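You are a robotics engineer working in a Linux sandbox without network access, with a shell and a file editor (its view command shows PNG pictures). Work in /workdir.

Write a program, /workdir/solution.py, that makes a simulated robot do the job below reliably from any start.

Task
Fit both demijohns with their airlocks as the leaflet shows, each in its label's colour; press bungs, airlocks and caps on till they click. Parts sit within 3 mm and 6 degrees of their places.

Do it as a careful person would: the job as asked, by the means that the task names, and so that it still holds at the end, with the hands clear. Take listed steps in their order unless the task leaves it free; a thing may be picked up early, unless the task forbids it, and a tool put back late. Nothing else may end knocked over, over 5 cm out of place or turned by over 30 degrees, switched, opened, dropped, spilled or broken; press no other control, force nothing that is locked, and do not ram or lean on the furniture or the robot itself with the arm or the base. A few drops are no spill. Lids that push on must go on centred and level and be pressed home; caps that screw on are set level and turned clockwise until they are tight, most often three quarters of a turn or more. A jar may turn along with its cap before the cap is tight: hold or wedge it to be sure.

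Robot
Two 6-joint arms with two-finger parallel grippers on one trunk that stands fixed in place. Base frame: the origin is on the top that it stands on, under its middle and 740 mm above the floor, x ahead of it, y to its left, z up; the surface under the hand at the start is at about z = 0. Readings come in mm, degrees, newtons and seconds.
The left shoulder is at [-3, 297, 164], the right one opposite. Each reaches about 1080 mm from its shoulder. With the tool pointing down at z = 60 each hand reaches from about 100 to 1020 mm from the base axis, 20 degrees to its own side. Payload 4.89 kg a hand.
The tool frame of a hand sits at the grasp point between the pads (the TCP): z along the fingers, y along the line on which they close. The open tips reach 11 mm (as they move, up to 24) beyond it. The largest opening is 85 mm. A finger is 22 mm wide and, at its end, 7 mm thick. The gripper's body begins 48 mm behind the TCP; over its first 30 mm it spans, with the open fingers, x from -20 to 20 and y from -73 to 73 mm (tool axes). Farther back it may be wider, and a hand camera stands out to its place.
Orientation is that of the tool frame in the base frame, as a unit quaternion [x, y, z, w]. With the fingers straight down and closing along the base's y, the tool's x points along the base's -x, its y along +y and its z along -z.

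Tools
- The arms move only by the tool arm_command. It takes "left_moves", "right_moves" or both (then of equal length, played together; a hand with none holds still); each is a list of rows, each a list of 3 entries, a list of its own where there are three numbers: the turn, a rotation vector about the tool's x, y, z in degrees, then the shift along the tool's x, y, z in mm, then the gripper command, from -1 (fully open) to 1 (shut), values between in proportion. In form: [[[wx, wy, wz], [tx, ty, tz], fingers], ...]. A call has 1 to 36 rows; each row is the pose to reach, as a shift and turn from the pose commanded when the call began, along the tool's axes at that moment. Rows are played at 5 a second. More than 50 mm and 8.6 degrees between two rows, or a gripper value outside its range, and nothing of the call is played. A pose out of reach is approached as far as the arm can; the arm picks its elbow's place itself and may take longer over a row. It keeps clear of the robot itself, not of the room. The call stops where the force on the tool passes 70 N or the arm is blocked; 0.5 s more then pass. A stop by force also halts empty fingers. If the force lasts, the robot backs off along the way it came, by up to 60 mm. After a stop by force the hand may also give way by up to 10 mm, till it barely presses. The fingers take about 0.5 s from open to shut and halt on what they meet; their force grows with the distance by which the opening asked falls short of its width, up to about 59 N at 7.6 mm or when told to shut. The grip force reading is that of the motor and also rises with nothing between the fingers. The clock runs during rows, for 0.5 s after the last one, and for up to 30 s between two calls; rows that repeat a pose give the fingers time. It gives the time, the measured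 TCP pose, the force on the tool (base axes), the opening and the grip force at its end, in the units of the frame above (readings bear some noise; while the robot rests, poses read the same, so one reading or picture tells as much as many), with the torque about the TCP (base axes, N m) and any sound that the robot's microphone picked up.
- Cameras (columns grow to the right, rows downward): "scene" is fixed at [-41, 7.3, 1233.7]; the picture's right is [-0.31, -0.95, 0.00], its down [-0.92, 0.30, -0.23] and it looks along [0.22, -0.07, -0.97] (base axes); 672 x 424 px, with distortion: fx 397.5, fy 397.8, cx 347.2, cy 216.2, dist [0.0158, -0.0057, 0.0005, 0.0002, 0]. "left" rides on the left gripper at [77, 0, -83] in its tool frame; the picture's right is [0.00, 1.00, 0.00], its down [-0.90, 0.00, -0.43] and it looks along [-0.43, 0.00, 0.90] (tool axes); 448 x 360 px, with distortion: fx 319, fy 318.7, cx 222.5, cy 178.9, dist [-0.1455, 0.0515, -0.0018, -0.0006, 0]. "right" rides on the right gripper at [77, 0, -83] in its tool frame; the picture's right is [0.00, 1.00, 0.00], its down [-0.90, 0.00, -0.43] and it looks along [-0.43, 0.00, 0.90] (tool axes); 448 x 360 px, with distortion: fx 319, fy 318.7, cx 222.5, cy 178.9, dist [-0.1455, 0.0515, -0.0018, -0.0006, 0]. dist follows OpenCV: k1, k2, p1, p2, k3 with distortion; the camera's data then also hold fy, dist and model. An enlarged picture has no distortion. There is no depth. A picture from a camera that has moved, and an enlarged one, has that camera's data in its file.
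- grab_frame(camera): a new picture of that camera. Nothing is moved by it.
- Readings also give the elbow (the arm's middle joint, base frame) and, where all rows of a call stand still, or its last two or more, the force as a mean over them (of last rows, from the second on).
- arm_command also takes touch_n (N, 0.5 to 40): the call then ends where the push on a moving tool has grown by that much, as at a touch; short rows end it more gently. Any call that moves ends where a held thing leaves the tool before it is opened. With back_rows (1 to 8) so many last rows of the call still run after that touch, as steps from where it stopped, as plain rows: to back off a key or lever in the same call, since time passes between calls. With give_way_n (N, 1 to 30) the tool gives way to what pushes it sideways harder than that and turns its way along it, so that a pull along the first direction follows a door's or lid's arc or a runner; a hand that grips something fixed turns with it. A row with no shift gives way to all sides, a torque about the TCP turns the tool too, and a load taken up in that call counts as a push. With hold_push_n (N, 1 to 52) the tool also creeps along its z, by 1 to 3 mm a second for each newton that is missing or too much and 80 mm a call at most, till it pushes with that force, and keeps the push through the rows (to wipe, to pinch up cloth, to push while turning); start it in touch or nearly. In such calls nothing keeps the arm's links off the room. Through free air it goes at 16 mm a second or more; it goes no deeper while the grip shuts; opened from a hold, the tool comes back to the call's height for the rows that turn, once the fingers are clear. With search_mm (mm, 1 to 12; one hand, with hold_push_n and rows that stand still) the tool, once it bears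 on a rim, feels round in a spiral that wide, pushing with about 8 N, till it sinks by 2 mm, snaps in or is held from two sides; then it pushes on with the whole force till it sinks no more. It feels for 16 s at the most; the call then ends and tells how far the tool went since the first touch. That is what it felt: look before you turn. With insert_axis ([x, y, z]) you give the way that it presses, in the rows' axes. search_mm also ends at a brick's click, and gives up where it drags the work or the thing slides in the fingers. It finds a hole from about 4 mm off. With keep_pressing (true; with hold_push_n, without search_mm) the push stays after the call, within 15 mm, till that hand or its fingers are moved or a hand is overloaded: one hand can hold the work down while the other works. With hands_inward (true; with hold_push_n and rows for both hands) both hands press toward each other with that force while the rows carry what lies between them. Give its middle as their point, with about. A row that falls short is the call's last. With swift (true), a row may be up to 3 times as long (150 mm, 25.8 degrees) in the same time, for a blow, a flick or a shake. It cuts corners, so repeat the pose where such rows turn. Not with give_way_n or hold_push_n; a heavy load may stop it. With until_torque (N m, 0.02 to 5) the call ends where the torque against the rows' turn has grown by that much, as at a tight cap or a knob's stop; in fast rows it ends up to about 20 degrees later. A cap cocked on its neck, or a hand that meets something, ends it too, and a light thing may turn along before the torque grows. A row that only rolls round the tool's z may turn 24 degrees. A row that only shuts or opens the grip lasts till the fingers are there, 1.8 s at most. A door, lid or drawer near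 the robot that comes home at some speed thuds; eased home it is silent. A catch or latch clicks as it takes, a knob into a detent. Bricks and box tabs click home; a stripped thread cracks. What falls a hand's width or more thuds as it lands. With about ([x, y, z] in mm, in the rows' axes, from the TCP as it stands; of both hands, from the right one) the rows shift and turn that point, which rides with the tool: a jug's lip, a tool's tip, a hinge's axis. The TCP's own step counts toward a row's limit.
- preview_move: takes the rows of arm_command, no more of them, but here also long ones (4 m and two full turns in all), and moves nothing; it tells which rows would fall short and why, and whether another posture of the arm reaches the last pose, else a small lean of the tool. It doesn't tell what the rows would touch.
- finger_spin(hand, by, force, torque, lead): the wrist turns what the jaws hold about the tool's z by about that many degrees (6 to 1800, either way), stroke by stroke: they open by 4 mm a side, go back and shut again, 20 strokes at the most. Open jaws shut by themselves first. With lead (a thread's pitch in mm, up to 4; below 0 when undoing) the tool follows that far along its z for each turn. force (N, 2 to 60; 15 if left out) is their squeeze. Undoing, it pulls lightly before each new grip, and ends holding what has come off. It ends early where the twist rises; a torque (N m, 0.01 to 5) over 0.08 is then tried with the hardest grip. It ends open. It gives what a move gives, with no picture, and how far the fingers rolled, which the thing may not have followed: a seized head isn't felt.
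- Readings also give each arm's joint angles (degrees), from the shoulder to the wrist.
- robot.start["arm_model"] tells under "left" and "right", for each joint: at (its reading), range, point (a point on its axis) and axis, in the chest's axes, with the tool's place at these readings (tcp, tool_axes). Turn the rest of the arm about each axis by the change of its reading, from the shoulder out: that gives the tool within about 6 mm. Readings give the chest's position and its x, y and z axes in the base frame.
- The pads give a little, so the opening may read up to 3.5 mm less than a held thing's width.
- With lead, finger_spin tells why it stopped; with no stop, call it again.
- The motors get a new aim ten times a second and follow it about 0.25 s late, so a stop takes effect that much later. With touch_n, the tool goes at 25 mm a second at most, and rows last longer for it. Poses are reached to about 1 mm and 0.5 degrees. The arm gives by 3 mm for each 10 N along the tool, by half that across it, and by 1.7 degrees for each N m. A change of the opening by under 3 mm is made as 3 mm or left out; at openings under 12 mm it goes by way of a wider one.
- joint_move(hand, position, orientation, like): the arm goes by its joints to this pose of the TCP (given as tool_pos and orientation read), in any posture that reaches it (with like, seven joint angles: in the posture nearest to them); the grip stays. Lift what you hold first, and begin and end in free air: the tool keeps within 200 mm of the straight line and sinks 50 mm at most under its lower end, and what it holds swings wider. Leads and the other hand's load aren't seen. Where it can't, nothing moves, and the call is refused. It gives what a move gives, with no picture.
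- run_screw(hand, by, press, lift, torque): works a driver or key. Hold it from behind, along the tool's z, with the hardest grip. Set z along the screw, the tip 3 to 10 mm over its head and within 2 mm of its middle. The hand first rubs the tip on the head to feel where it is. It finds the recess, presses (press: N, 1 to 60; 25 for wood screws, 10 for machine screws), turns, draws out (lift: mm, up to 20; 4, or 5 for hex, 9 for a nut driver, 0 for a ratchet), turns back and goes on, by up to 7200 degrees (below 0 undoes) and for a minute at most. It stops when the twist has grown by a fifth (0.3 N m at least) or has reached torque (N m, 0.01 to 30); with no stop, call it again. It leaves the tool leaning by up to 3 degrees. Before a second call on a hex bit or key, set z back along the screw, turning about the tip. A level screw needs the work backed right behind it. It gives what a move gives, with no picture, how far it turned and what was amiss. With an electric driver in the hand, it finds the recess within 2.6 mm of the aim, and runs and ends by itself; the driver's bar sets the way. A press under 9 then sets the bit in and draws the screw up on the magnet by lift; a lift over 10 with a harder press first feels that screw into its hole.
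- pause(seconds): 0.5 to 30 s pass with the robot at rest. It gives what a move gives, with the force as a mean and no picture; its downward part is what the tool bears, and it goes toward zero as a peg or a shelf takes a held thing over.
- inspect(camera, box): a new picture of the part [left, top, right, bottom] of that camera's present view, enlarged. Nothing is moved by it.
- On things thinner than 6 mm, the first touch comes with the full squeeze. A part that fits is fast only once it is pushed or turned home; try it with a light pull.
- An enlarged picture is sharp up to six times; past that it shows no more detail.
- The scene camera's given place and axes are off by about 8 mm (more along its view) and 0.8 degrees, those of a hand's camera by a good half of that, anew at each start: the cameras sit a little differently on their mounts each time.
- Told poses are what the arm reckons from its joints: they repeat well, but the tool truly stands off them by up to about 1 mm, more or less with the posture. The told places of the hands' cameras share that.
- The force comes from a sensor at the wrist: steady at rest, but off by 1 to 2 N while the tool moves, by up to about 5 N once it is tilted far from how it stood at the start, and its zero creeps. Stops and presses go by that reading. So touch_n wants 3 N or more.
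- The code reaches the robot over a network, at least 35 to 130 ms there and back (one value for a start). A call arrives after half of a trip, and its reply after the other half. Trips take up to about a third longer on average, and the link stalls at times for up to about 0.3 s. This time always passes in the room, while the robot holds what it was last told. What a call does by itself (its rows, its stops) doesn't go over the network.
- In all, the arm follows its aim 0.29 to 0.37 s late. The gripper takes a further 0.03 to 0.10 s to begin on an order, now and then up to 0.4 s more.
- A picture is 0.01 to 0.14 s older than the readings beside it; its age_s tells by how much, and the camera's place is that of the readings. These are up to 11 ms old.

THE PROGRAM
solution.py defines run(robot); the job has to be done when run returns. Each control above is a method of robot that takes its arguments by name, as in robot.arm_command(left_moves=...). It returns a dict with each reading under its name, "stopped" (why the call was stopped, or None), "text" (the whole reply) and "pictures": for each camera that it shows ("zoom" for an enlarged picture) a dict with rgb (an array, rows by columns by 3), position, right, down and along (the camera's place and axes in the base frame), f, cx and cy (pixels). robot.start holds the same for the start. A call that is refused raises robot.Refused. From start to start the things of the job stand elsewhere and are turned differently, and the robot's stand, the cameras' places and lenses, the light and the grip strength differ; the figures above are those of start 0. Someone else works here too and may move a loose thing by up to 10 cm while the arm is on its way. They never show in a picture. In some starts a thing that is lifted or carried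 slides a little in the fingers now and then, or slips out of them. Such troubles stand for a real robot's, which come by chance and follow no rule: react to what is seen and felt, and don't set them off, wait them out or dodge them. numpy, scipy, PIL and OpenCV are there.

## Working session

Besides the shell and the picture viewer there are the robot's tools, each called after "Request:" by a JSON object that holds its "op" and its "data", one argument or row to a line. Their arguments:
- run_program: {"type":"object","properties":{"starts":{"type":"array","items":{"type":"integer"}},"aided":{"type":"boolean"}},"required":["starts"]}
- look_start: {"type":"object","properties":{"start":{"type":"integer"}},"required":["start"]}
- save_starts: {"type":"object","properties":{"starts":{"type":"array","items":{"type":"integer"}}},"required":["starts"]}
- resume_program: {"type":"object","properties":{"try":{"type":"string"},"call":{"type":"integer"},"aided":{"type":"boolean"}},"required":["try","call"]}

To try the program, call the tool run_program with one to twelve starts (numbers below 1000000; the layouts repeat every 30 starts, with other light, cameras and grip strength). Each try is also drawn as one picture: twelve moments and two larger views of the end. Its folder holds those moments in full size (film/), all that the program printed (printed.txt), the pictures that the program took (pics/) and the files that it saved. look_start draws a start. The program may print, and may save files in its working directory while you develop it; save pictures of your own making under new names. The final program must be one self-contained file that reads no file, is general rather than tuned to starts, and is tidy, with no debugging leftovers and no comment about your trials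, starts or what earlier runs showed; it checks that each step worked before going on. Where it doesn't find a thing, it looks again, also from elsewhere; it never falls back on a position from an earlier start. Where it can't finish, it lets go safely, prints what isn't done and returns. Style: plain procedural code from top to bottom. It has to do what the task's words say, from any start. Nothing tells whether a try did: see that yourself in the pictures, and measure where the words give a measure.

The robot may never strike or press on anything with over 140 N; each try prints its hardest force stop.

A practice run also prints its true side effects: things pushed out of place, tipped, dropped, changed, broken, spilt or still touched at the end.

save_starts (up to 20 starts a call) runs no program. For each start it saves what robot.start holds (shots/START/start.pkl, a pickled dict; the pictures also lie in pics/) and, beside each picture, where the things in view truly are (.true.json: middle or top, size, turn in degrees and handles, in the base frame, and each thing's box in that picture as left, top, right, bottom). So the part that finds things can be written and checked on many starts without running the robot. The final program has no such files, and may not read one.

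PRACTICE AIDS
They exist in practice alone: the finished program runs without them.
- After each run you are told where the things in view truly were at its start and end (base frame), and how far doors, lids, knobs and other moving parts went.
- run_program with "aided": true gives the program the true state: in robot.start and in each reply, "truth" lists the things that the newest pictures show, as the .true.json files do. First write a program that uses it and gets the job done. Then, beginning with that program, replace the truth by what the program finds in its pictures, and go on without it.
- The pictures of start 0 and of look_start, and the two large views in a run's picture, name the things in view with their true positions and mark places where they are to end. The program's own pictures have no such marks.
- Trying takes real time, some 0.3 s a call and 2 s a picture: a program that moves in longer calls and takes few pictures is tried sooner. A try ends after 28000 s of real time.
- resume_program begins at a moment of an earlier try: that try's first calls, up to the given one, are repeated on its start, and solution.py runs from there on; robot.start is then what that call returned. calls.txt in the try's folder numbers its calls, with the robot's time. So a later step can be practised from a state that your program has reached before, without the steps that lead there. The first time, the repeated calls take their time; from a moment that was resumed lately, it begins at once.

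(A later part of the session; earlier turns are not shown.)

```bash
cd /workdir; ls; wc -l src/*.py dev/*.py; cat src/p1_arm.py src/p2_room.py
```

```text
dev
kin0.py
mont.py
pics
runs
shots
solution.py
src
start0
   146 src/p1_arm.py
   130 src/p2_room.py
   105 src/p3_move.py
   132 src/p4_camera.py
   199 src/p5_parts.py
   158 src/p6_bench.py
   256 src/p7_search.py
   167 src/p8_grasp.py
   319 src/p9_job.py
    54 dev/base.py
    22 dev/e1.py
    46 dev/ex1.py
    29 dev/ex10.py
    22 dev/ex11.py
    45 dev/ex2.py
    12 dev/ex3.py
    26 dev/ex4.py
    29 dev/ex5.py
    23 dev/ex5b.py
    56 dev/ex6.py
    39 dev/ex7.py
     2 dev/ex7h.py
    18 dev/ex8.py
    18 dev/ex9.py
    14 dev/g1.py
     8 dev/g2.py
     7 dev/g3.py
    54 dev/geo.py
    18 dev/kin.py
    33 dev/lib.py
    10 dev/show.py
     8 dev/t1.py
     5 dev/t10.py
    30 dev/t2.py
    18 dev/t3.py
     8 dev/t4.py
    17 dev/t5.py
    41 dev/t6.py
    21 dev/t7.py
    20 dev/t8.py
     8 dev/t9.py
    97 dev/tail.py
     6 dev/v1.py
     3 dev/v2.py
     9 dev/v3.py
    21 dev/v4.py
    28 dev/v5.py
    19 dev/v6.py
    19 dev/v7.py
  2575 total
import itertools

import cv2
import numpy as np
from scipy import ndimage
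from scipy.optimize import least_squares
from scipy.spatial.transform import Rotation

HANDS = ("left", "right")
UP = np.array([0.0, 0.0, 1.0])


# ---------------------------------------------------------------- poses

def unit(v):
    v = np.asarray(v, float)
    return v / np.maximum(np.linalg.norm(v, axis=-1, keepdims=True), 1e-9)


def turn(rotvec):
    return Rotation.from_rotvec(rotvec, degrees=True).as_matrix()


def turn_of(axes):
    return Rotation.from_matrix(axes).as_rotvec(degrees=True)


def angle_between(a, b):
    return np.degrees(np.arccos(np.clip(unit(a) @ unit(b), -1, 1)))


def make_pose(axes, place):
    pose = np.eye(4)
    pose[:3, :3], pose[:3, 3] = axes, place
    return pose


def pose_along(place, axis):
    """A pose at place whose z is axis; its y is level where the axis isn't upright."""
    z = unit(axis)
    y = unit(np.cross(UP if abs(z[2]) < 0.95 else [-1.0, 0, 0], z))
    return make_pose(np.c_[np.cross(y, z), y, z], place)


def shifted(pose, by):
    return make_pose(pose[:3, :3], pose[:3, 3] + by)


def apply(pose, points):
    return np.asarray(points, float) @ pose[:3, :3].T + pose[:3, 3]


def between(a, b, share):
    swing = turn(turn_of(a[:3, :3].T @ b[:3, :3]) * share)
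    return make_pose(a[:3, :3] @ swing, a[:3, 3] + share * (b[:3, 3] - a[:3, 3]))


def apart(a, b):
    """Distance in mm and angle in degrees between two poses."""
    return np.linalg.norm(a[:3, 3] - b[:3, 3]), np.linalg.norm(turn_of(a[:3, :3].T @ b[:3, :3]))


def ring(count):
    angles = np.arange(count) * 2 * np.pi / count
    return np.c_[np.cos(angles), np.sin(angles), 0 * angles]


# ---------------------------------------------------------------- the arms
# The figures are the right arm's; the left one is its mirror image.

ARM_FOOT = np.array([60.0, -420.0, 164.0])
UPPER_ARM, FOREARM, WRIST_SIDE, WRIST_LINK, WRIST_TO_TCP = 425.0, 392.0, 134.0, 100.0, 242.0
TOOL_AT_ZERO = np.array([[-1.0, 0, 0], [0, 0, 1], [0, 1, 0]])
MIRROR = np.diag([1.0, -1, 1, 1])
JOINT_LOW = np.array([-165.0, -90, 15, -62, 14, -171])
JOINT_HIGH = np.array([165.0, 105, 161, 268, 165, 171])
PARKED = np.array([-35.0, -22, 92, 70, 90, 0])


def skeleton(hand, joints):
    """For rows of joint angles: the tool poses, and the links as (one end, other end, radius)."""
    q = np.radians(np.atleast_2d(joints))
    swing = Rotation.from_euler("z", q[:, :1]).as_matrix()
    out, side = swing[:, :, 0], swing[:, :, 1]
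    pitch = q[:, 1] + q[:, 2] - q[:, 3]
    upper, fore, link = (np.sin(a)[:, None] * out + np.cos(a)[:, None] * UP
                         for a in (q[:, 1], q[:, 1] + q[:, 2], pitch + np.pi / 2))
    foot = np.tile(ARM_FOOT, (len(q), 1))
    elbow = foot + UPPER_ARM * upper
    wrist = elbow + FOREARM * fore
    centre = wrist + WRIST_SIDE * side + WRIST_LINK * link
    tools = np.tile(np.eye(4), (len(q), 1, 1))
    bend = Rotation.from_euler("YXY", np.c_[pitch, -q[:, 4], q[:, 5]]).as_matrix()
    tools[:, :3, :3] = swing @ bend @ TOOL_AT_ZERO
    tools[:, :3, 3] = centre + WRIST_TO_TCP * tools[:, :3, 2]
    links = {"foot": (foot - 164 * UP, foot + 20 * UP, 62),
             "shoulder": (foot + 38 * side, foot + 158 * side, 62),
             "upper": (foot + 138 * side, elbow + 138 * side, 52),
             "elbow": (elbow + 20 * side, elbow + 150 * side, 60),
             "fore": (elbow + 7 * side, wrist + 7 * side, 42),
             "wrist": (wrist - 13 * side, wrist + 127 * side, 44),
             "link": (centre - 120 * link, centre, 42)}
    if hand == "left":
        tools = MIRROR @ tools @ MIRROR
        links = {name: (a * [1, -1, 1], b * [1, -1, 1], r) for name, (a, b, r) in links.items()}
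    return tools, links


def joints_for(hand, poses):
    """Joint angles (elbow up, wrist unflipped) for rows of tool poses."""
    poses = np.asarray(poses).reshape(-1, 4, 4)
    if hand == "left":
        poses = MIRROR @ poses @ MIRROR
    centre = poses[:, :3, 3] - WRIST_TO_TCP * poses[:, :3, 2] - ARM_FOOT
    span = np.maximum(np.hypot(centre[:, 0], centre[:, 1]), WRIST_SIDE)
    swing = np.arctan2(centre[:, 1], centre[:, 0]) - np.arcsin(WRIST_SIDE / span)
    bend = Rotation.from_euler("z", -swing[:, None]).as_matrix() @ poses[:, :3, :3] @ TOOL_AT_ZERO.T
    pitch = np.arctan2(-bend[:, 0, 1], -bend[:, 2, 1])
    out = np.sqrt(span ** 2 - WRIST_SIDE ** 2) - WRIST_LINK * np.cos(pitch)
    up = centre[:, 2] + WRIST_LINK * np.sin(pitch)
    fold = (out ** 2 + up ** 2 - UPPER_ARM ** 2 - FOREARM ** 2) / (2 * UPPER_ARM * FOREARM)
    elbow = np.arccos(np.clip(fold, -1, 1))
    lean = np.arctan2(out, up) - np.arctan2(FOREARM * np.sin(elbow), UPPER_ARM + FOREARM * np.cos(elbow))
    q = np.degrees(np.c_[swing, lean, elbow, lean + elbow - pitch, np.arccos(np.clip(bend[:, 1, 1], -1, 1)),
                         np.arctan2(-bend[:, 1, 0], bend[:, 1, 2])])
    q[span < WRIST_SIDE + 25, 2] = 180
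    middle = (JOINT_LOW + JOINT_HIGH) / 2
    return (q - middle + 180) % 360 + middle - 180


def tip_reach(opening):
    """How far the fingertips stand beyond the TCP at this opening."""
    return np.sqrt(57.5 ** 2 - (opening / 2 - 5.5) ** 2) - 33


def hand_balls(opening):
    """The hand as balls (x, y, z, radius with its margin) in the tool frame."""
    tip, y = tip_reach(opening), opening / 2
    finger = [(x, y + 3.5, tip - back, 4.7) for x in (-7.5, 0, 7.5) for back in (3.5, 13, 23, 33)]
    finger += [(0, y + 8, tip - back, 8) for back in (14, 26, 38)]
    finger += [(x, y + 19, tip - 46, 14) for x in (-6, 6)]
    finger += [(x, y / 2 + 10, tip / 2 - 58, 12) for x in (-9, 9)]
    finger += [(0, y / 2 + 39, tip - 66, 19), (0, 56, -80, 21), (0, 17, -68, 24)]
    body = [(0, 0, z, 44) for z in (-112, -140, -170, -205, -242, -268)]
    body += [(85, 0, -100, 25), (55, 0, -114, 14), (-44, 0, -102, 28)]
    return np.array(finger + [(x, -y, z, r) for x, y, z, r in finger] + body, float)


# ---------------------------------------------------------------- keeping clear

def box(pose, half):
    return {"pose": pose, "half": np.array(half, float)}


def drum(pose, radius, low, high):
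    middle = make_pose(pose[:3, :3], apply(pose, [0, 0, (low + high) / 2]))
    return {"pose": middle, "half": np.array([radius, (high - low) / 2])}


def solid_distance(solid, points):
    local = (points - solid["pose"][:3, 3]) @ solid["pose"][:3, :3]
    if len(solid["half"]) == 2:
        local = np.stack([np.hypot(local[..., 0], local[..., 1]), local[..., 2]], -1)
    over = np.abs(local) - solid["half"]
    return np.sqrt((np.maximum(over, 0) ** 2).sum(-1)) + np.minimum(over.max(-1), 0)


def rod_distance(a, b, points):
    along, offset = (b - a)[:, None], points - a[:, None]
    share = np.clip((offset * along).sum(-1) / (along * along).sum(-1), 0, 1)
    return np.sqrt(((offset - share[..., None] * along) ** 2).sum(-1))


MAST = [drum(np.eye(4), 46, 0, 100), box(make_pose(np.eye(3), [-20, 0, 105]), [98, 27, 20]),
        drum(pose_along([-5, 0, 100], [-140, 0, 660]), 30, 0, 720),
        box(make_pose(np.eye(3), [-110, 0, 1050]), [130, 90, 260])]
WALLS = [box(make_pose(np.eye(3), [1280, 0, 0]), [500, 2000, 2000]),
         box(make_pose(np.eye(3), [1130, 1000, 1170]), [500, 1250, 500]),
         box(make_pose(np.eye(3), [0, -1290, 0]), [2000, 500, 2000])]


def clearance(hand, joints, solids, other, opening, load, floor):
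    """For rows of joint angles: the room left to the things around, and to the robot's own limits."""
    joints = np.atleast_2d(joints)
    own = 2 * np.minimum(joints - JOINT_LOW, JOINT_HIGH - joints).min(1)
    room = np.full(len(joints), -1.0)
    valid = own > -8
    if not valid.any():
        return room, own
    tools, links = skeleton(hand, joints[valid])
    balls = hand_balls(opening) if load is None else np.vstack([hand_balls(opening), load])
    points = balls[:, :3] @ tools[:, :3, :3].transpose(0, 2, 1) + tools[:, None, :3, 3]
    radii = balls[:, 3]
    near_self = [(rod_distance(*links["fore"][:2], points) - radii).min(1) - links["fore"][2] - 4]
    for name, count in (("link", 3), ("wrist", 3), ("fore", 8), ("elbow", 3), ("upper", 8)):
        if name == "wrist":
            for a, b, radius in (links["foot"], links["shoulder"], links["upper"]):
                near_self.append((rod_distance(a, b, points) - radii).min(1) - radius - 29)
        a, b, radius = links[name]
        points = np.hstack([points, a[:, None] + np.linspace(0, 1, count)[:, None] * (b - a)[:, None]])
        radii = np.r_[radii, np.full(count, radius + 2.0)]
    for a, b, radius in other:
        near_self.append((rod_distance(a, b, points) - radii).min(1) - radius - 30)
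    own[valid] = np.minimum(own[valid], np.min(near_self, 0))
    gaps = np.minimum(points[..., 2] - radii - floor, 60)
    flat, flat_gaps, flat_radii = points.reshape(-1, 3), gaps.reshape(-1), np.tile(radii, len(points))
    for solid in solids + MAST + WALLS:
        top = solid["pose"][2, 3] + np.linalg.norm(solid["half"])
        low = np.flatnonzero(flat[:, 2] - flat_radii < top + 40)
        flat_gaps[low] = np.minimum(flat_gaps[low], solid_distance(solid, flat[low]) - flat_radii[low])
    room[valid] = gaps.min(1)
    return room, own


def arm_rods(hand, joints):
    """A resting arm as rods that the other arm keeps clear of."""
    tools, links = skeleton(hand, joints)
    parts = [([0, 0, -260], [0, 0, -100], 44), ([0, -55, -70], [0, 55, -70], 22),
             ([0, -48, -5], [0, 48, -5], 22), ([0, 0, -110], [85, 0, -100], 22)]
    return list(links.values()) + [(apply(tools[0], [a]), apply(tools[0], [b]), r) for a, b, r in parts]


def joint_line(a, b, step=2.0):
    count = int(np.abs((b - a) * [2, 2, 1.5, 1, 1, 0.6]).max() / step) + 2
    return np.linspace(a, b, count)


def joint_cost(a, b):
    return np.linalg.norm((a - b) * [1.5, 1.5, 1.2, 0.8, 0.8, 0.5], axis=-1)


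def find_way(hand, start, goal, check, carrying):
    """Corner points in joint space from start to goal, or None; check gives the clearance of joint rows."""
    ends = np.array([start, goal])
    end_room, end_own = check(ends)
    end_tools = skeleton(hand, ends)[0]

    def free(rows):
        room, own = check(rows)
        tools = skeleton(hand, rows)[0]
        need_room, need_own = 22.0, 3.0
        for k in (0, 1):
            away = np.linalg.norm(tools[:, :3, 3] - end_tools[k, :3, 3], axis=1) + joint_cost(rows, ends[k])
            need_room = np.minimum(need_room, end_room[k] - 1 + 0.12 * away)
            need_own = np.minimum(need_own, end_own[k] - 1.5 + 0.04 * away)
        x, y, z = tools[:, :3, 3].T
        bounds = (x > -20) & (x < 680) & (np.abs(y) < 640) & (z < 480) if carrying else (x > -60) & (z < 800)
        return (room >= need_room) & (own >= need_own) & bounds

    def joined(a, b):
        line = joint_line(a, b)
        return free(line[3::6] if len(line) > 12 else line).all() and free(line).all()

    if joined(start, goal):
        return [start, goal]
    rng = np.random.default_rng(0)
    from_start, from_goal, tried = [], [], set()
    for spread in (10, 18, 28, 40, 55):
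        vias = start + rng.uniform(0, 1, (70, 1)) * (goal - start) + rng.normal(0, spread, (70, 6))
        raised = [shifted(tool, [rng.normal(spread, spread), rng.normal(0, spread), rng.uniform(30, 300)])
                  for tool in end_tools for _ in range(15)]
        vias = np.vstack([vias, joints_for(hand, raised)])
        vias = vias[free(vias)]
        for via in vias[np.argsort(joint_cost(vias, start) + joint_cost(vias, goal))][:30]:
            first, second = joined(start, via), joined(via, goal)
            if first and second:
                return [start, via, goal]
            from_start += [via] * bool(first)
            from_goal += [via] * bool(second)
        pairs = sorted((joint_cost(start, a) + joint_cost(a, b) + joint_cost(b, goal), i, j)
                       for i, a in enumerate(from_start) for j, b in enumerate(from_goal) if (i, j) not in tried)
        for _, i, j in pairs[:40]:
            tried.add((i, j))
            if joined(from_start[i], from_goal[j]):
                return [start, from_start[i], from_goal[j], goal]
    return None
```

```bash
cd /workdir; cat src/p3_move.py src/p4_camera.py src/p5_parts.py
```

```text
# ---------------------------------------------------------------- moving

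ABOVE_PARTS = 40.0


def call(job, name, **arguments):
    reply = getattr(job["robot"], name)(**arguments)
    if "left_tool_pos" in reply:
        job["reading"] = reply
    heard = " ".join(line for line in reply["text"].splitlines() if line.startswith("heard"))
    job["clicked"] |= "snap" in heard or "click" in heard
    return reply


def tool_pose(job, hand):
    reading = job["reading"]
    return make_pose(Rotation.from_quat(reading[hand + "_orientation"]).as_matrix(), reading[hand + "_tool_pos"])


def joints_now(job, hand):
    return np.delete(np.array(job["reading"][hand + "_joint angles"], float), 2)


def other_hand(hand):
    return HANDS[hand == "left"]


def rows_for(job, hand, poses):
    back = np.linalg.inv(tool_pose(job, hand))
    fingers = float(np.clip(1 - job["opening"][hand] / 42.5, -1, 1))
    return [[turn_of((back @ pose)[:3, :3]).tolist(), (back @ pose)[:3, 3].tolist(), fingers] for pose in poses]


def play(job, hand, poses, **options):
    """Moves the hand through poses; False if a call was cut short."""
    calls = -(-len(poses) // 36)
    for chunk in np.array_split(np.array(poses), calls):
        if call(job, "arm_command", **{hand + "_moves": rows_for(job, hand, chunk)}, **options)["stopped"]:
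            return False
    return True


def straight(start, goal, step):
    distance, angle = apart(start, goal)
    count = int(max(distance / step, angle / 6)) + 1
    return [between(start, goal, (k + 1) / count) for k in range(count)]


def glide(job, hand, goal, step=25, **options):
    """A straight move; True if the hand got there."""
    done = play(job, hand, straight(tool_pose(job, hand), goal, step) + [goal], **options)
    distance, angle = apart(tool_pose(job, hand), goal)
    return done and distance < 4 and angle < 2


def set_fingers(job, hand, opening):
    job["opening"][hand] = opening
    play(job, hand, [tool_pose(job, hand)] * 3)
    return job["reading"][hand + "_grip_width"]


def way_poses(hand, way):
    """Tool poses along a way, spaced to fit the rows and easing in and out of its corners."""
    poses = []
    for a, b in zip(way, way[1:]):
        line = joint_line(a, b, 0.5)
        tools = skeleton(hand, line)[0]
        steps = [max(d / 42, t / 7.4, np.abs(line[1] - line[0]).max() / 10)
                 for d, t in map(apart, tools, tools[1:])]
        length = np.r_[0, np.cumsum(steps)]
        marks = np.linspace(0, length[-1], int(length[-1]) + 2)
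        marks = np.r_[marks[1] / 3, marks[1:-1], length[-1] - marks[1] / 3, length[-1]]
        shares = np.interp(marks, length, np.linspace(0, 1, len(line)))
        poses += list(skeleton(hand, a + shares[:, None] * (b - a))[0])
    return poses + poses[-1:]


def checker(job, hand, opening, load=None, other_joints=None, floor=ABOVE_PARTS):
    """The clearance of joint rows of one arm, as a function, for the room as it is known now."""
    other = other_hand(hand)
    rods = arm_rods(other, joints_now(job, other) if other_joints is None else other_joints)
    solids = known_solids(job)
    return lambda joints: clearance(hand, joints, solids, rods, opening, load, floor)


def travel(job, hand, goal, load=None):
    """Takes the arm to these joint angles by a clear way; True if it got there."""
    target = skeleton(hand, goal)[0][0]
    for _ in range(3):
        distance, angle = apart(tool_pose(job, hand), target)
        if distance < 5 and angle < 2:
            return True
        opening = max(job["opening"][hand], job["reading"][hand + "_grip_width"])
        start = joints_for(hand, tool_pose(job, hand))[0]
        way = find_way(hand, start, goal, checker(job, hand, opening, load), load is not None)
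        if way is None or not play(job, hand, way_poses(hand, way)):
            return False
    return apart(tool_pose(job, hand), target)[0] < 5


def reach(job, hand, goal):
    """Parks the other arm and takes this one to these joint angles."""
    return travel(job, other_hand(hand), PARKED) and travel(job, hand, goal)


# ---------------------------------------------------------------- cameras

def take(job, hand, box_px=None):
    """A picture of a hand's camera, enlarged if a box is given."""
    if box_px is None:
        shot = call(job, "grab_frame", camera=hand)["pictures"][hand]
    else:
        shot = call(job, "inspect", camera=hand, box=box_px)["pictures"]["zoom"]
    return as_picture(job, hand, shot)


def as_picture(job, hand, shot):
    axes = Rotation.from_matrix(np.c_[shot["right"], shot["down"], shot["along"]]).as_matrix()
    told = make_pose(axes, shot["position"])
    return {"rgb": np.asarray(shot["rgb"]), "hand": hand, "told": told, "pose": told @ job["fix"][hand],
            "tool": tool_pose(job, hand), "opening": job["reading"][hand + "_grip_width"],
            "joints": [joints_now(job, h) for h in HANDS], "wood": job["wood"][hand],
            "focal": np.array([shot["f"], shot.get("fy", shot["f"])], float),
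            "centre": np.array([shot["cx"], shot["cy"]], float),
            "dist": np.array(shot.get("dist", np.zeros(5)), float)}


def project(picture, points):
    local = (np.asarray(points, float) - picture["pose"][:3, 3]) @ picture["pose"][:3, :3]
    depth = np.maximum(local[..., 2], 1.0)
    x, y = local[..., 0] / depth, local[..., 1] / depth
    k1, k2, p1, p2, _ = picture["dist"]
    r2 = np.minimum(x * x + y * y, 3.0)
    gain = 1 + k1 * r2 + k2 * r2 * r2
    bent = [x * gain + 2 * p1 * x * y + p2 * (r2 + 2 * x * x), y * gain + p1 * (r2 + 2 * y * y) + 2 * p2 * x * y]
    return np.clip(np.stack(bent, -1) * picture["focal"] + picture["centre"], -9999, 9999)


def on_level(picture, pixels, z):
    """Where the lines of sight through pixels meet the level z."""
    plain = (np.asarray(pixels, float).reshape(-1, 1, 2) - picture["centre"]) / picture["focal"]
    plain = cv2.undistortPoints(plain, np.eye(3), picture["dist"]).reshape(-1, 2)
    rays = np.c_[plain, np.ones(len(plain))] @ picture["pose"][:3, :3].T
    eye = picture["pose"][:3, 3]
    return eye + rays * ((z - eye[2]) / np.minimum(rays[:, 2], -1e-3))[:, None]


def sample(image, pixels):
    """Values of an image at pixels; nan outside of it."""
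    rows = np.asarray(pixels, np.float32).reshape(-1, 2)
    image = np.asarray(image, np.float32)
    padded = np.resize(rows, (-(-len(rows) // 1000), 1000, 2))
    values = cv2.remap(image, padded, None, cv2.INTER_LINEAR, borderValue=(np.nan,) * 4)
    return values.reshape((-1,) + image.shape[2:])[:len(rows)].reshape(np.shape(pixels)[:-1] + image.shape[2:])


def fill_hull(image, pixels, value):
    hull = cv2.convexHull(np.round(np.reshape(pixels, (-1, 2)) * 16).astype(np.int32))
    cv2.fillConvexPoly(image, hull, value, shift=4)


def finger_mask(picture):
    """The pixels that the camera's own fingers cover."""
    mask = np.zeros(picture["rgb"].shape[:2], np.uint8)
    y, tip = picture["opening"] / 2, tip_reach(picture["opening"])
    blocks = [((-12, 12), (y - 1, y + 9), (tip - 40, tip + 1)), ((-10, 10), (y + 5, y + 16), (tip - 45, tip - 4)),
              ((-21, 21), (y - 3, y + 34), (-70, tip - 38)), ((-21, 21), (0, 50), (-75, -47))]
    for side, block in itertools.product((1, -1), blocks):
        corners = np.array(list(itertools.product(*block)), float) * [1, side, 1]
        edges = (corners[:, None] + corners[None]) / 2
        fill_hull(mask, project(picture, apply(picture["tool"], edges.reshape(-1, 3))), 1)
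    return mask > 0


def zoom_on(job, hand, place, size):
    """An enlarged picture of about size mm around a place."""
    lens = dict(job["lens"][hand], pose=tool_pose(job, hand) @ job["mount"][hand] @ job["fix"][hand])
    height, width = lens["rgb"].shape[:2]
    reach = lens["focal"][0] * size / 2 / np.linalg.norm(place - lens["pose"][:3, 3])
    half = np.clip(reach, height / 12, height / 2) * np.array([width / height, 1])
    middle = np.clip(project(lens, place), half, [width, height] - half)
    return take(job, hand, [int(v) for v in np.r_[middle - half, middle + half]])


def level_grid(low, high, step, z):
    x, y = np.meshgrid(np.arange(low[0], high[0], step), np.arange(low[1], high[1], step), indexing="ij")
    return np.stack([x, y, np.full(x.shape, float(z))], -1)


def bench_marks(picture):
    """Marks in the bench's grain: their places at z = 0, and their descriptors."""
    middle = on_level(picture, picture["centre"] - [0, 40], 0)[0]
    low, step = middle[:2] - 400, 1.4
    pixels = project(picture, level_grid(low, low + 800, step, 0))
    grey = sample(cv2.cvtColor(picture["rgb"], cv2.COLOR_RGB2GRAY), pixels)
    usable = cv2.erode((sample(finger_mask(picture), pixels) == 0).astype(np.uint8), np.ones((13, 13)))
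    sift = cv2.SIFT_create(contrastThreshold=0.01, edgeThreshold=8, enable_precise_upscale=True)
    marks, descriptors = sift.detectAndCompute(np.nan_to_num(grey, nan=128).astype(np.uint8), usable)
    places = low + np.array([mark.pt[::-1] for mark in marks]).reshape(-1, 2) * step
    return np.c_[places, np.zeros(len(places))], descriptors


def calibrate(pictures):
    """The camera's true place on its mount, from marks that several pictures share; None if they are too few."""
    marks = [bench_marks(picture) for picture in pictures]
    pairs = []
    for i, j in itertools.combinations(range(len(pictures)), 2):
        if min(len(marks[i][0]), len(marks[j][0])) < 2:
            continue
        near = (np.linalg.norm(marks[i][0][:, None] - marks[j][0][None], axis=2) < 35).astype(np.uint8)
        found = [m[0] for m in cv2.BFMatcher().knnMatch(marks[i][1], marks[j][1], 2, near)
                 if len(m) == 2 and m[0].distance < min(0.7 * m[1].distance, 260)]
        if len(found) >= 8:
            sides = ((i, [m.queryIdx for m in found]), (j, [m.trainIdx for m in found]))
            pairs.append([(pictures[k]["told"], apply(np.linalg.inv(pictures[k]["pose"]), marks[k][0][rows]))
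                          for k, rows in sides])
    if len(pairs) < 3:
        return None

    def misfit(x):
        errors = []
        for pair in pairs:
            spots = []
            for told, local in pair:
                pose = told @ make_pose(turn(x[3:]), x[:3])
                rays = local @ pose[:3, :3].T
                spots.append(pose[:2, 3] - rays[:, :2] * pose[2, 3] / rays[:, 2:])
            errors.append((spots[0] - spots[1]).ravel())
        return np.concatenate(errors + [x[:3] / 10, x[3:]])

    x = np.zeros(6)
    for scale in (5, 1.5, 0.6):
        x = least_squares(misfit, x, loss="cauchy", f_scale=scale).x
    agreeing = (np.linalg.norm(misfit(x).reshape(-1, 2), axis=1) < 1.2).sum()
    return make_pose(turn(x[3:]), x[:3]) if agreeing >= 80 else None


# ---------------------------------------------------------------- seeing the parts
# A part's z is its axis, pointing up once it is fitted. Its shape is a stack of (look, rings of (z, radius)).

COLOURS = ("red", "green")
SHAPES = {
    "bung": [("hole", [(-15.1, 5)]), ("solid", [(-15, 10.5), (-9, 12), (1, 12)]),
             ("solid", [(1, 21), (14, 21), (15, 20)]), ("hole", [(15.1, 5)])],
    "airlock": [("solid", [(-39, 3.8), (-35, 4.8), (-17, 4.8)]), ("solid", [(-17, 11), (-9, 11)]),
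                ("clear", [(-9, 18), (-8, 18)]), ("solid", [(-8, 18.2), (1, 18.2)]), ("clear", [(1, 18), (39, 18)])],
    "cup": [("clear", [(-18, 10.5), (17, 10.5)]), ("white", [(17, 10.5), (18, 9.7)])],
    "cap": [("solid", [(-6, 21), (5, 21), (6, 20)])],
}
REST_TILTS = {"bung": (0, 90, 123, 180), "airlock": (0, 90, 127, 180), "cup": (0, 90), "cap": (0, 90)}
RIM = ring(28)


def colour_ratios(rgb):
    logs = np.log(cv2.GaussianBlur(rgb.astype(np.float32), (0, 0), 0.7) + 8)
    return np.dstack([logs[..., 0] - logs[..., 1], logs[..., 1] - logs[..., 2], logs[..., 1]])


def tints(picture):
    """How red, green and white each pixel is, from 0 to 1, against the bench's wood."""
    if "tints" not in picture:
        warm, yellow, light = np.moveaxis(colour_ratios(picture["rgb"]) - picture["wood"], -1, 0)
        excess = np.exp(light) * (np.exp(warm) - 1)
        red = np.minimum((warm - 1.1 * yellow - 0.36) / 0.2, (excess - 0.07 * (light < 0)) / 0.06)
        green = np.minimum((0.62 * yellow - warm - 0.34) / 0.2, (-warm - 0.16) / 0.1)
        white = np.min([(-0.55 * warm - 0.83 * yellow - 0.14) / 0.32, (light + 1.0) / 0.5, -red, -green], 0)
        picture["tints"] = {name: np.clip(value + 0.5, 0, 1).astype(np.float32)
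                            for name, value in (("red", red), ("green", green), ("white", white))}
        picture["open"] = (~finger_mask(picture)).astype(np.float32)
    return picture["tints"]


def outline_points(kind, pose):
    rings = [entry for _, piece in SHAPES[kind] for entry in piece]
    return apply(pose, np.vstack([RIM * radius + z * UP for z, radius in rings]))


def draw_part(picture, kind, pose):
    """The part as this camera would see it: its coloured and its clear pixels."""
    coloured, clear = np.zeros((2,) + picture["rgb"].shape[:2], np.uint8)
    eye = (picture["pose"][:3, 3] - pose[:3, 3]) @ pose[:3, 2]
    for look, rings in sorted(SHAPES[kind], key=lambda piece: -max(piece[1][0][0] - eye, eye - piece[1][-1][0])):
        pixels = project(picture, apply(pose, [RIM * radius + z * UP for z, radius in rings]))
        if look == "clear":
            piece = np.zeros_like(clear)
            fill_hull(piece, pixels, 255)
            coloured &= ~(piece & 192)
            fill_hull(clear, pixels, int(215 - 105 * abs(pose[2, 2])))
        else:
            fill_hull(coloured, pixels, 255 * (look == "solid"))
            fill_hull(clear, pixels, 255 * (look == "white"))
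    return coloured, clear


def shrink(image, by):
    return cv2.resize(image, None, fx=1 / by, fy=1 / by, interpolation=cv2.INTER_AREA).astype(np.float32)


def layers(picture, kind, colour):
    """What a drawn part is compared with: (which drawn layer, its tint in the picture, its weight)."""
    seen = tints(picture)
    if kind == "cup":
        return [(1, seen["white"], 1.0)]
    return [(0, seen[colour], 1.0)] + [(1, seen["white"], 0.4)] * (kind == "airlock")


def match(pictures, kind, colour, pose):
    """The area in mm2 that the part explains in each picture, less the area that it contradicts; and its own area."""
    gains, areas = [], []
    for picture in pictures:
        drawn = draw_part(picture, kind, pose)
        scale = (np.linalg.norm(pose[:3, 3] - picture["pose"][:3, 3]) / picture["focal"][0]) ** 2
        shown = [(drawn[k] / np.float32(255), tint, weight * scale * picture["open"])
                 for k, tint, weight in layers(picture, kind, colour)]
        gains.append(sum((value * (2 * tint - value) * weight).sum() for value, tint, weight in shown))
        areas.append(sum((value * value * weight).sum() for value, _, weight in shown))
    return np.array(gains), np.array(areas)


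def best_shift(pictures, kind, colour, pose, shifts, penalty):
    """Of the given shifts of a pose, the one that fits the pictures best: (score, shifted pose)."""
    total = -penalty
    for picture in pictures:
        drawn = draw_part(picture, kind, pose)
        anchor = project(picture, pose[:3, 3])
        scale = (5 * np.linalg.norm(pose[:3, 3] - picture["pose"][:3, 3]) / picture["focal"][0]) ** 2
        at = (project(picture, pose[:3, 3] + shifts) - anchor) / 5
        for k, tint, weight in layers(picture, kind, colour):
            stamp = shrink(drawn[k], 5) / 255
            left, top, width, height = cv2.boundingRect((stamp > 0).astype(np.uint8))
            if width:
                evidence = np.pad(shrink(2 * tint * picture["open"] - 1, 5), 30, constant_values=-1)
                stamp = stamp[top:top + height, left:left + width]
                fit = cv2.matchTemplate(evidence, stamp, cv2.TM_CCORR) + (stamp * (1 - stamp)).sum()
                total = total + weight * scale * np.nan_to_num(sample(fit, at + [left + 30, top + 30]), nan=-999)
    best = np.argmax(total)
    return total[best], shifted(pose, shifts[best])


def refine(pictures, kind, colour, pose, slides, pivots, stiffness=0.02):
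    """The pose, slid along and pivoted about the given directions till its outline fits the pictures."""
    slides, pivots = np.reshape(slides, (-1, 3)), np.reshape(pivots, (-1, 3))
    x = np.zeros(len(slides) + len(pivots))

    def moved(x):
        return make_pose(turn(2.5 * x[len(slides):] @ pivots) @ pose[:3, :3], pose[:3, 3] + x[:len(slides)] @ slides)

    for coarse, step in ((10, 1.0), (4, 0.4)):
        targets = [[(k, shrink(tint, coarse), coarse / 4 * np.sqrt(weight) * shrink(picture["open"], coarse))
                    for k, tint, weight in layers(picture, kind, colour)] for picture in pictures]

        def misfit(x):
            drawn = [draw_part(picture, kind, moved(x)) for picture in pictures]
            return np.concatenate([((shrink(own[k], coarse) / 255 - tint) * weight).ravel()
                                   for own, target in zip(drawn, targets) for k, tint, weight in target]
                                  + [np.sqrt(stiffness) * x])

        errors = misfit(x)
        for _ in range(12):
            slopes = np.array([misfit(x + d) - misfit(x - d) for d in step * np.eye(len(x))]) / (2 * step)
            change = np.clip(-np.linalg.solve(slopes @ slopes.T, slopes @ errors), -4, 4)
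            trials = [(x + share * change, misfit(x + share * change)) for share in (0.5, 1, 2.5)]
            new_x, new_errors = min(trials, key=lambda trial: trial[1] @ trial[1])
            if new_errors @ new_errors > errors @ errors - 0.02:
                break
            x, errors = new_x, new_errors
    return moved(x)


def edge_field(picture):
    """For each pixel the edge that runs through it, as a vector at twice its angle, up to 1 long if it is plain."""
    if "edges" not in picture:
        smooth = cv2.GaussianBlur(picture["rgb"].astype(np.float32), (0, 0), 1.0)
        across, down = cv2.Sobel(smooth, -1, 1, 0), cv2.Sobel(smooth, -1, 0, 1)
        field = np.dstack([(across ** 2 - down ** 2).sum(2), 2 * (across * down).sum(2)])
        faint = (0.15 * smooth.mean(2) + 8) ** 2
        picture["edges"] = field / (cv2.dilate(np.linalg.norm(field, axis=2), np.ones((5, 5))) + faint)[..., None]
    return picture["edges"]


def edge_directions(picture, points, steps):
    """The directions, as in edge_field, of edges that lead from points by steps; and their lengths in pixels."""
    x, y = (project(picture, points + steps / 2) - project(picture, points - steps / 2)).T
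    return unit(np.c_[y * y - x * x, -2 * x * y]), np.hypot(x, y)


def contour(picture, kind, pose):
    """The part's edges that the picture should show: points on them, and their directions times their lengths."""
    points, steps = [], []
    for _, rings in SHAPES[kind]:
        corners = apply(pose, np.vstack([RIM * radius + z * UP for z, radius in rings]))
        hull = corners[cv2.convexHull(project(picture, corners).astype(np.float32), returnPoints=False)[:, 0]]
        for a, b in zip(hull, np.roll(hull, -1, 0)):
            count = int(np.linalg.norm(b - a) / 2.5) + 1
            points += [a + (k + 0.5) / count * (b - a) for k in range(count)]
            steps += [(b - a) / count] * count
    points, steps = np.array(points), np.array(steps)
    pixels = project(picture, points)
    aside = 2 * unit(project(picture, points + steps) - pixels)[:, ::-1] * [1, -1]
    drawn = np.dstack(draw_part(picture, kind, pose))
    shown = np.abs(sample(drawn, pixels + aside) - sample(drawn, pixels - aside)).max(1) > 30
    shown &= sample(picture["open"], pixels) > 0.99
    directions, lengths = edge_directions(picture, points, steps)
    return points[shown], (directions * lengths[:, None])[shown]


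def fit_edges(pictures, kind, pose, slides, pivots):
    """Slides and pivots a pose, by about the given vectors at most, onto the pictures' edges: (share on edges, pose)."""
    slides, pivots = np.reshape(slides, (-1, 3)), np.reshape(pivots, (-1, 3))
    rng, count, x, score = np.random.default_rng(0), len(slides) + len(pivots), 0.0, 0.0
    for spread, tries in ((0.6, 4000), (0.25, 1500), (0.1, 600), (0.04, 600), (0.015, 300)):
        changes = np.vstack([np.zeros(count), rng.normal(0, spread, (tries, count))])
        total, length = np.zeros(tries + 1), 100.0
        for picture in pictures:
            points, edges = contour(picture, kind, pose)
            if len(points):
                moves = [np.tile(slide, (len(points), 1)) for slide in slides]
                moves += [np.cross(np.radians(pivot), points - pose[:3, 3]) for pivot in pivots]
                pixels = project(picture, points)
                slopes = 10 * (project(picture, points + np.array(moves) / 10) - pixels)
                found = np.nan_to_num(sample(edge_field(picture), pixels + np.tensordot(changes, slopes, 1)))
                total += (found * edges).sum((1, 2))
                length += np.linalg.norm(edges, axis=1).sum()
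        shares = total / max(length - 100, 100)
        best = np.argmax(shares - 0.04 * ((x + changes) ** 2).sum(1))
        x, score, change = x + changes[best], shares[best], changes[best]
        pose = make_pose(turn(change[len(slides):] @ pivots) @ pose[:3, :3], pose[:3, 3] + change[:len(slides)] @ slides)
    return score, pose


def resting(kind, place, tilt, heading, level=0.0):
    """The pose of a part that rests on a level, its axis tilted from upright toward a heading."""
    pose = make_pose(turn([0, 0, heading]) @ turn([0, tilt, 0]), [place[0], place[1], 0])
    return shifted(pose, (level - outline_points(kind, pose)[:, 2].min()) * UP)
```

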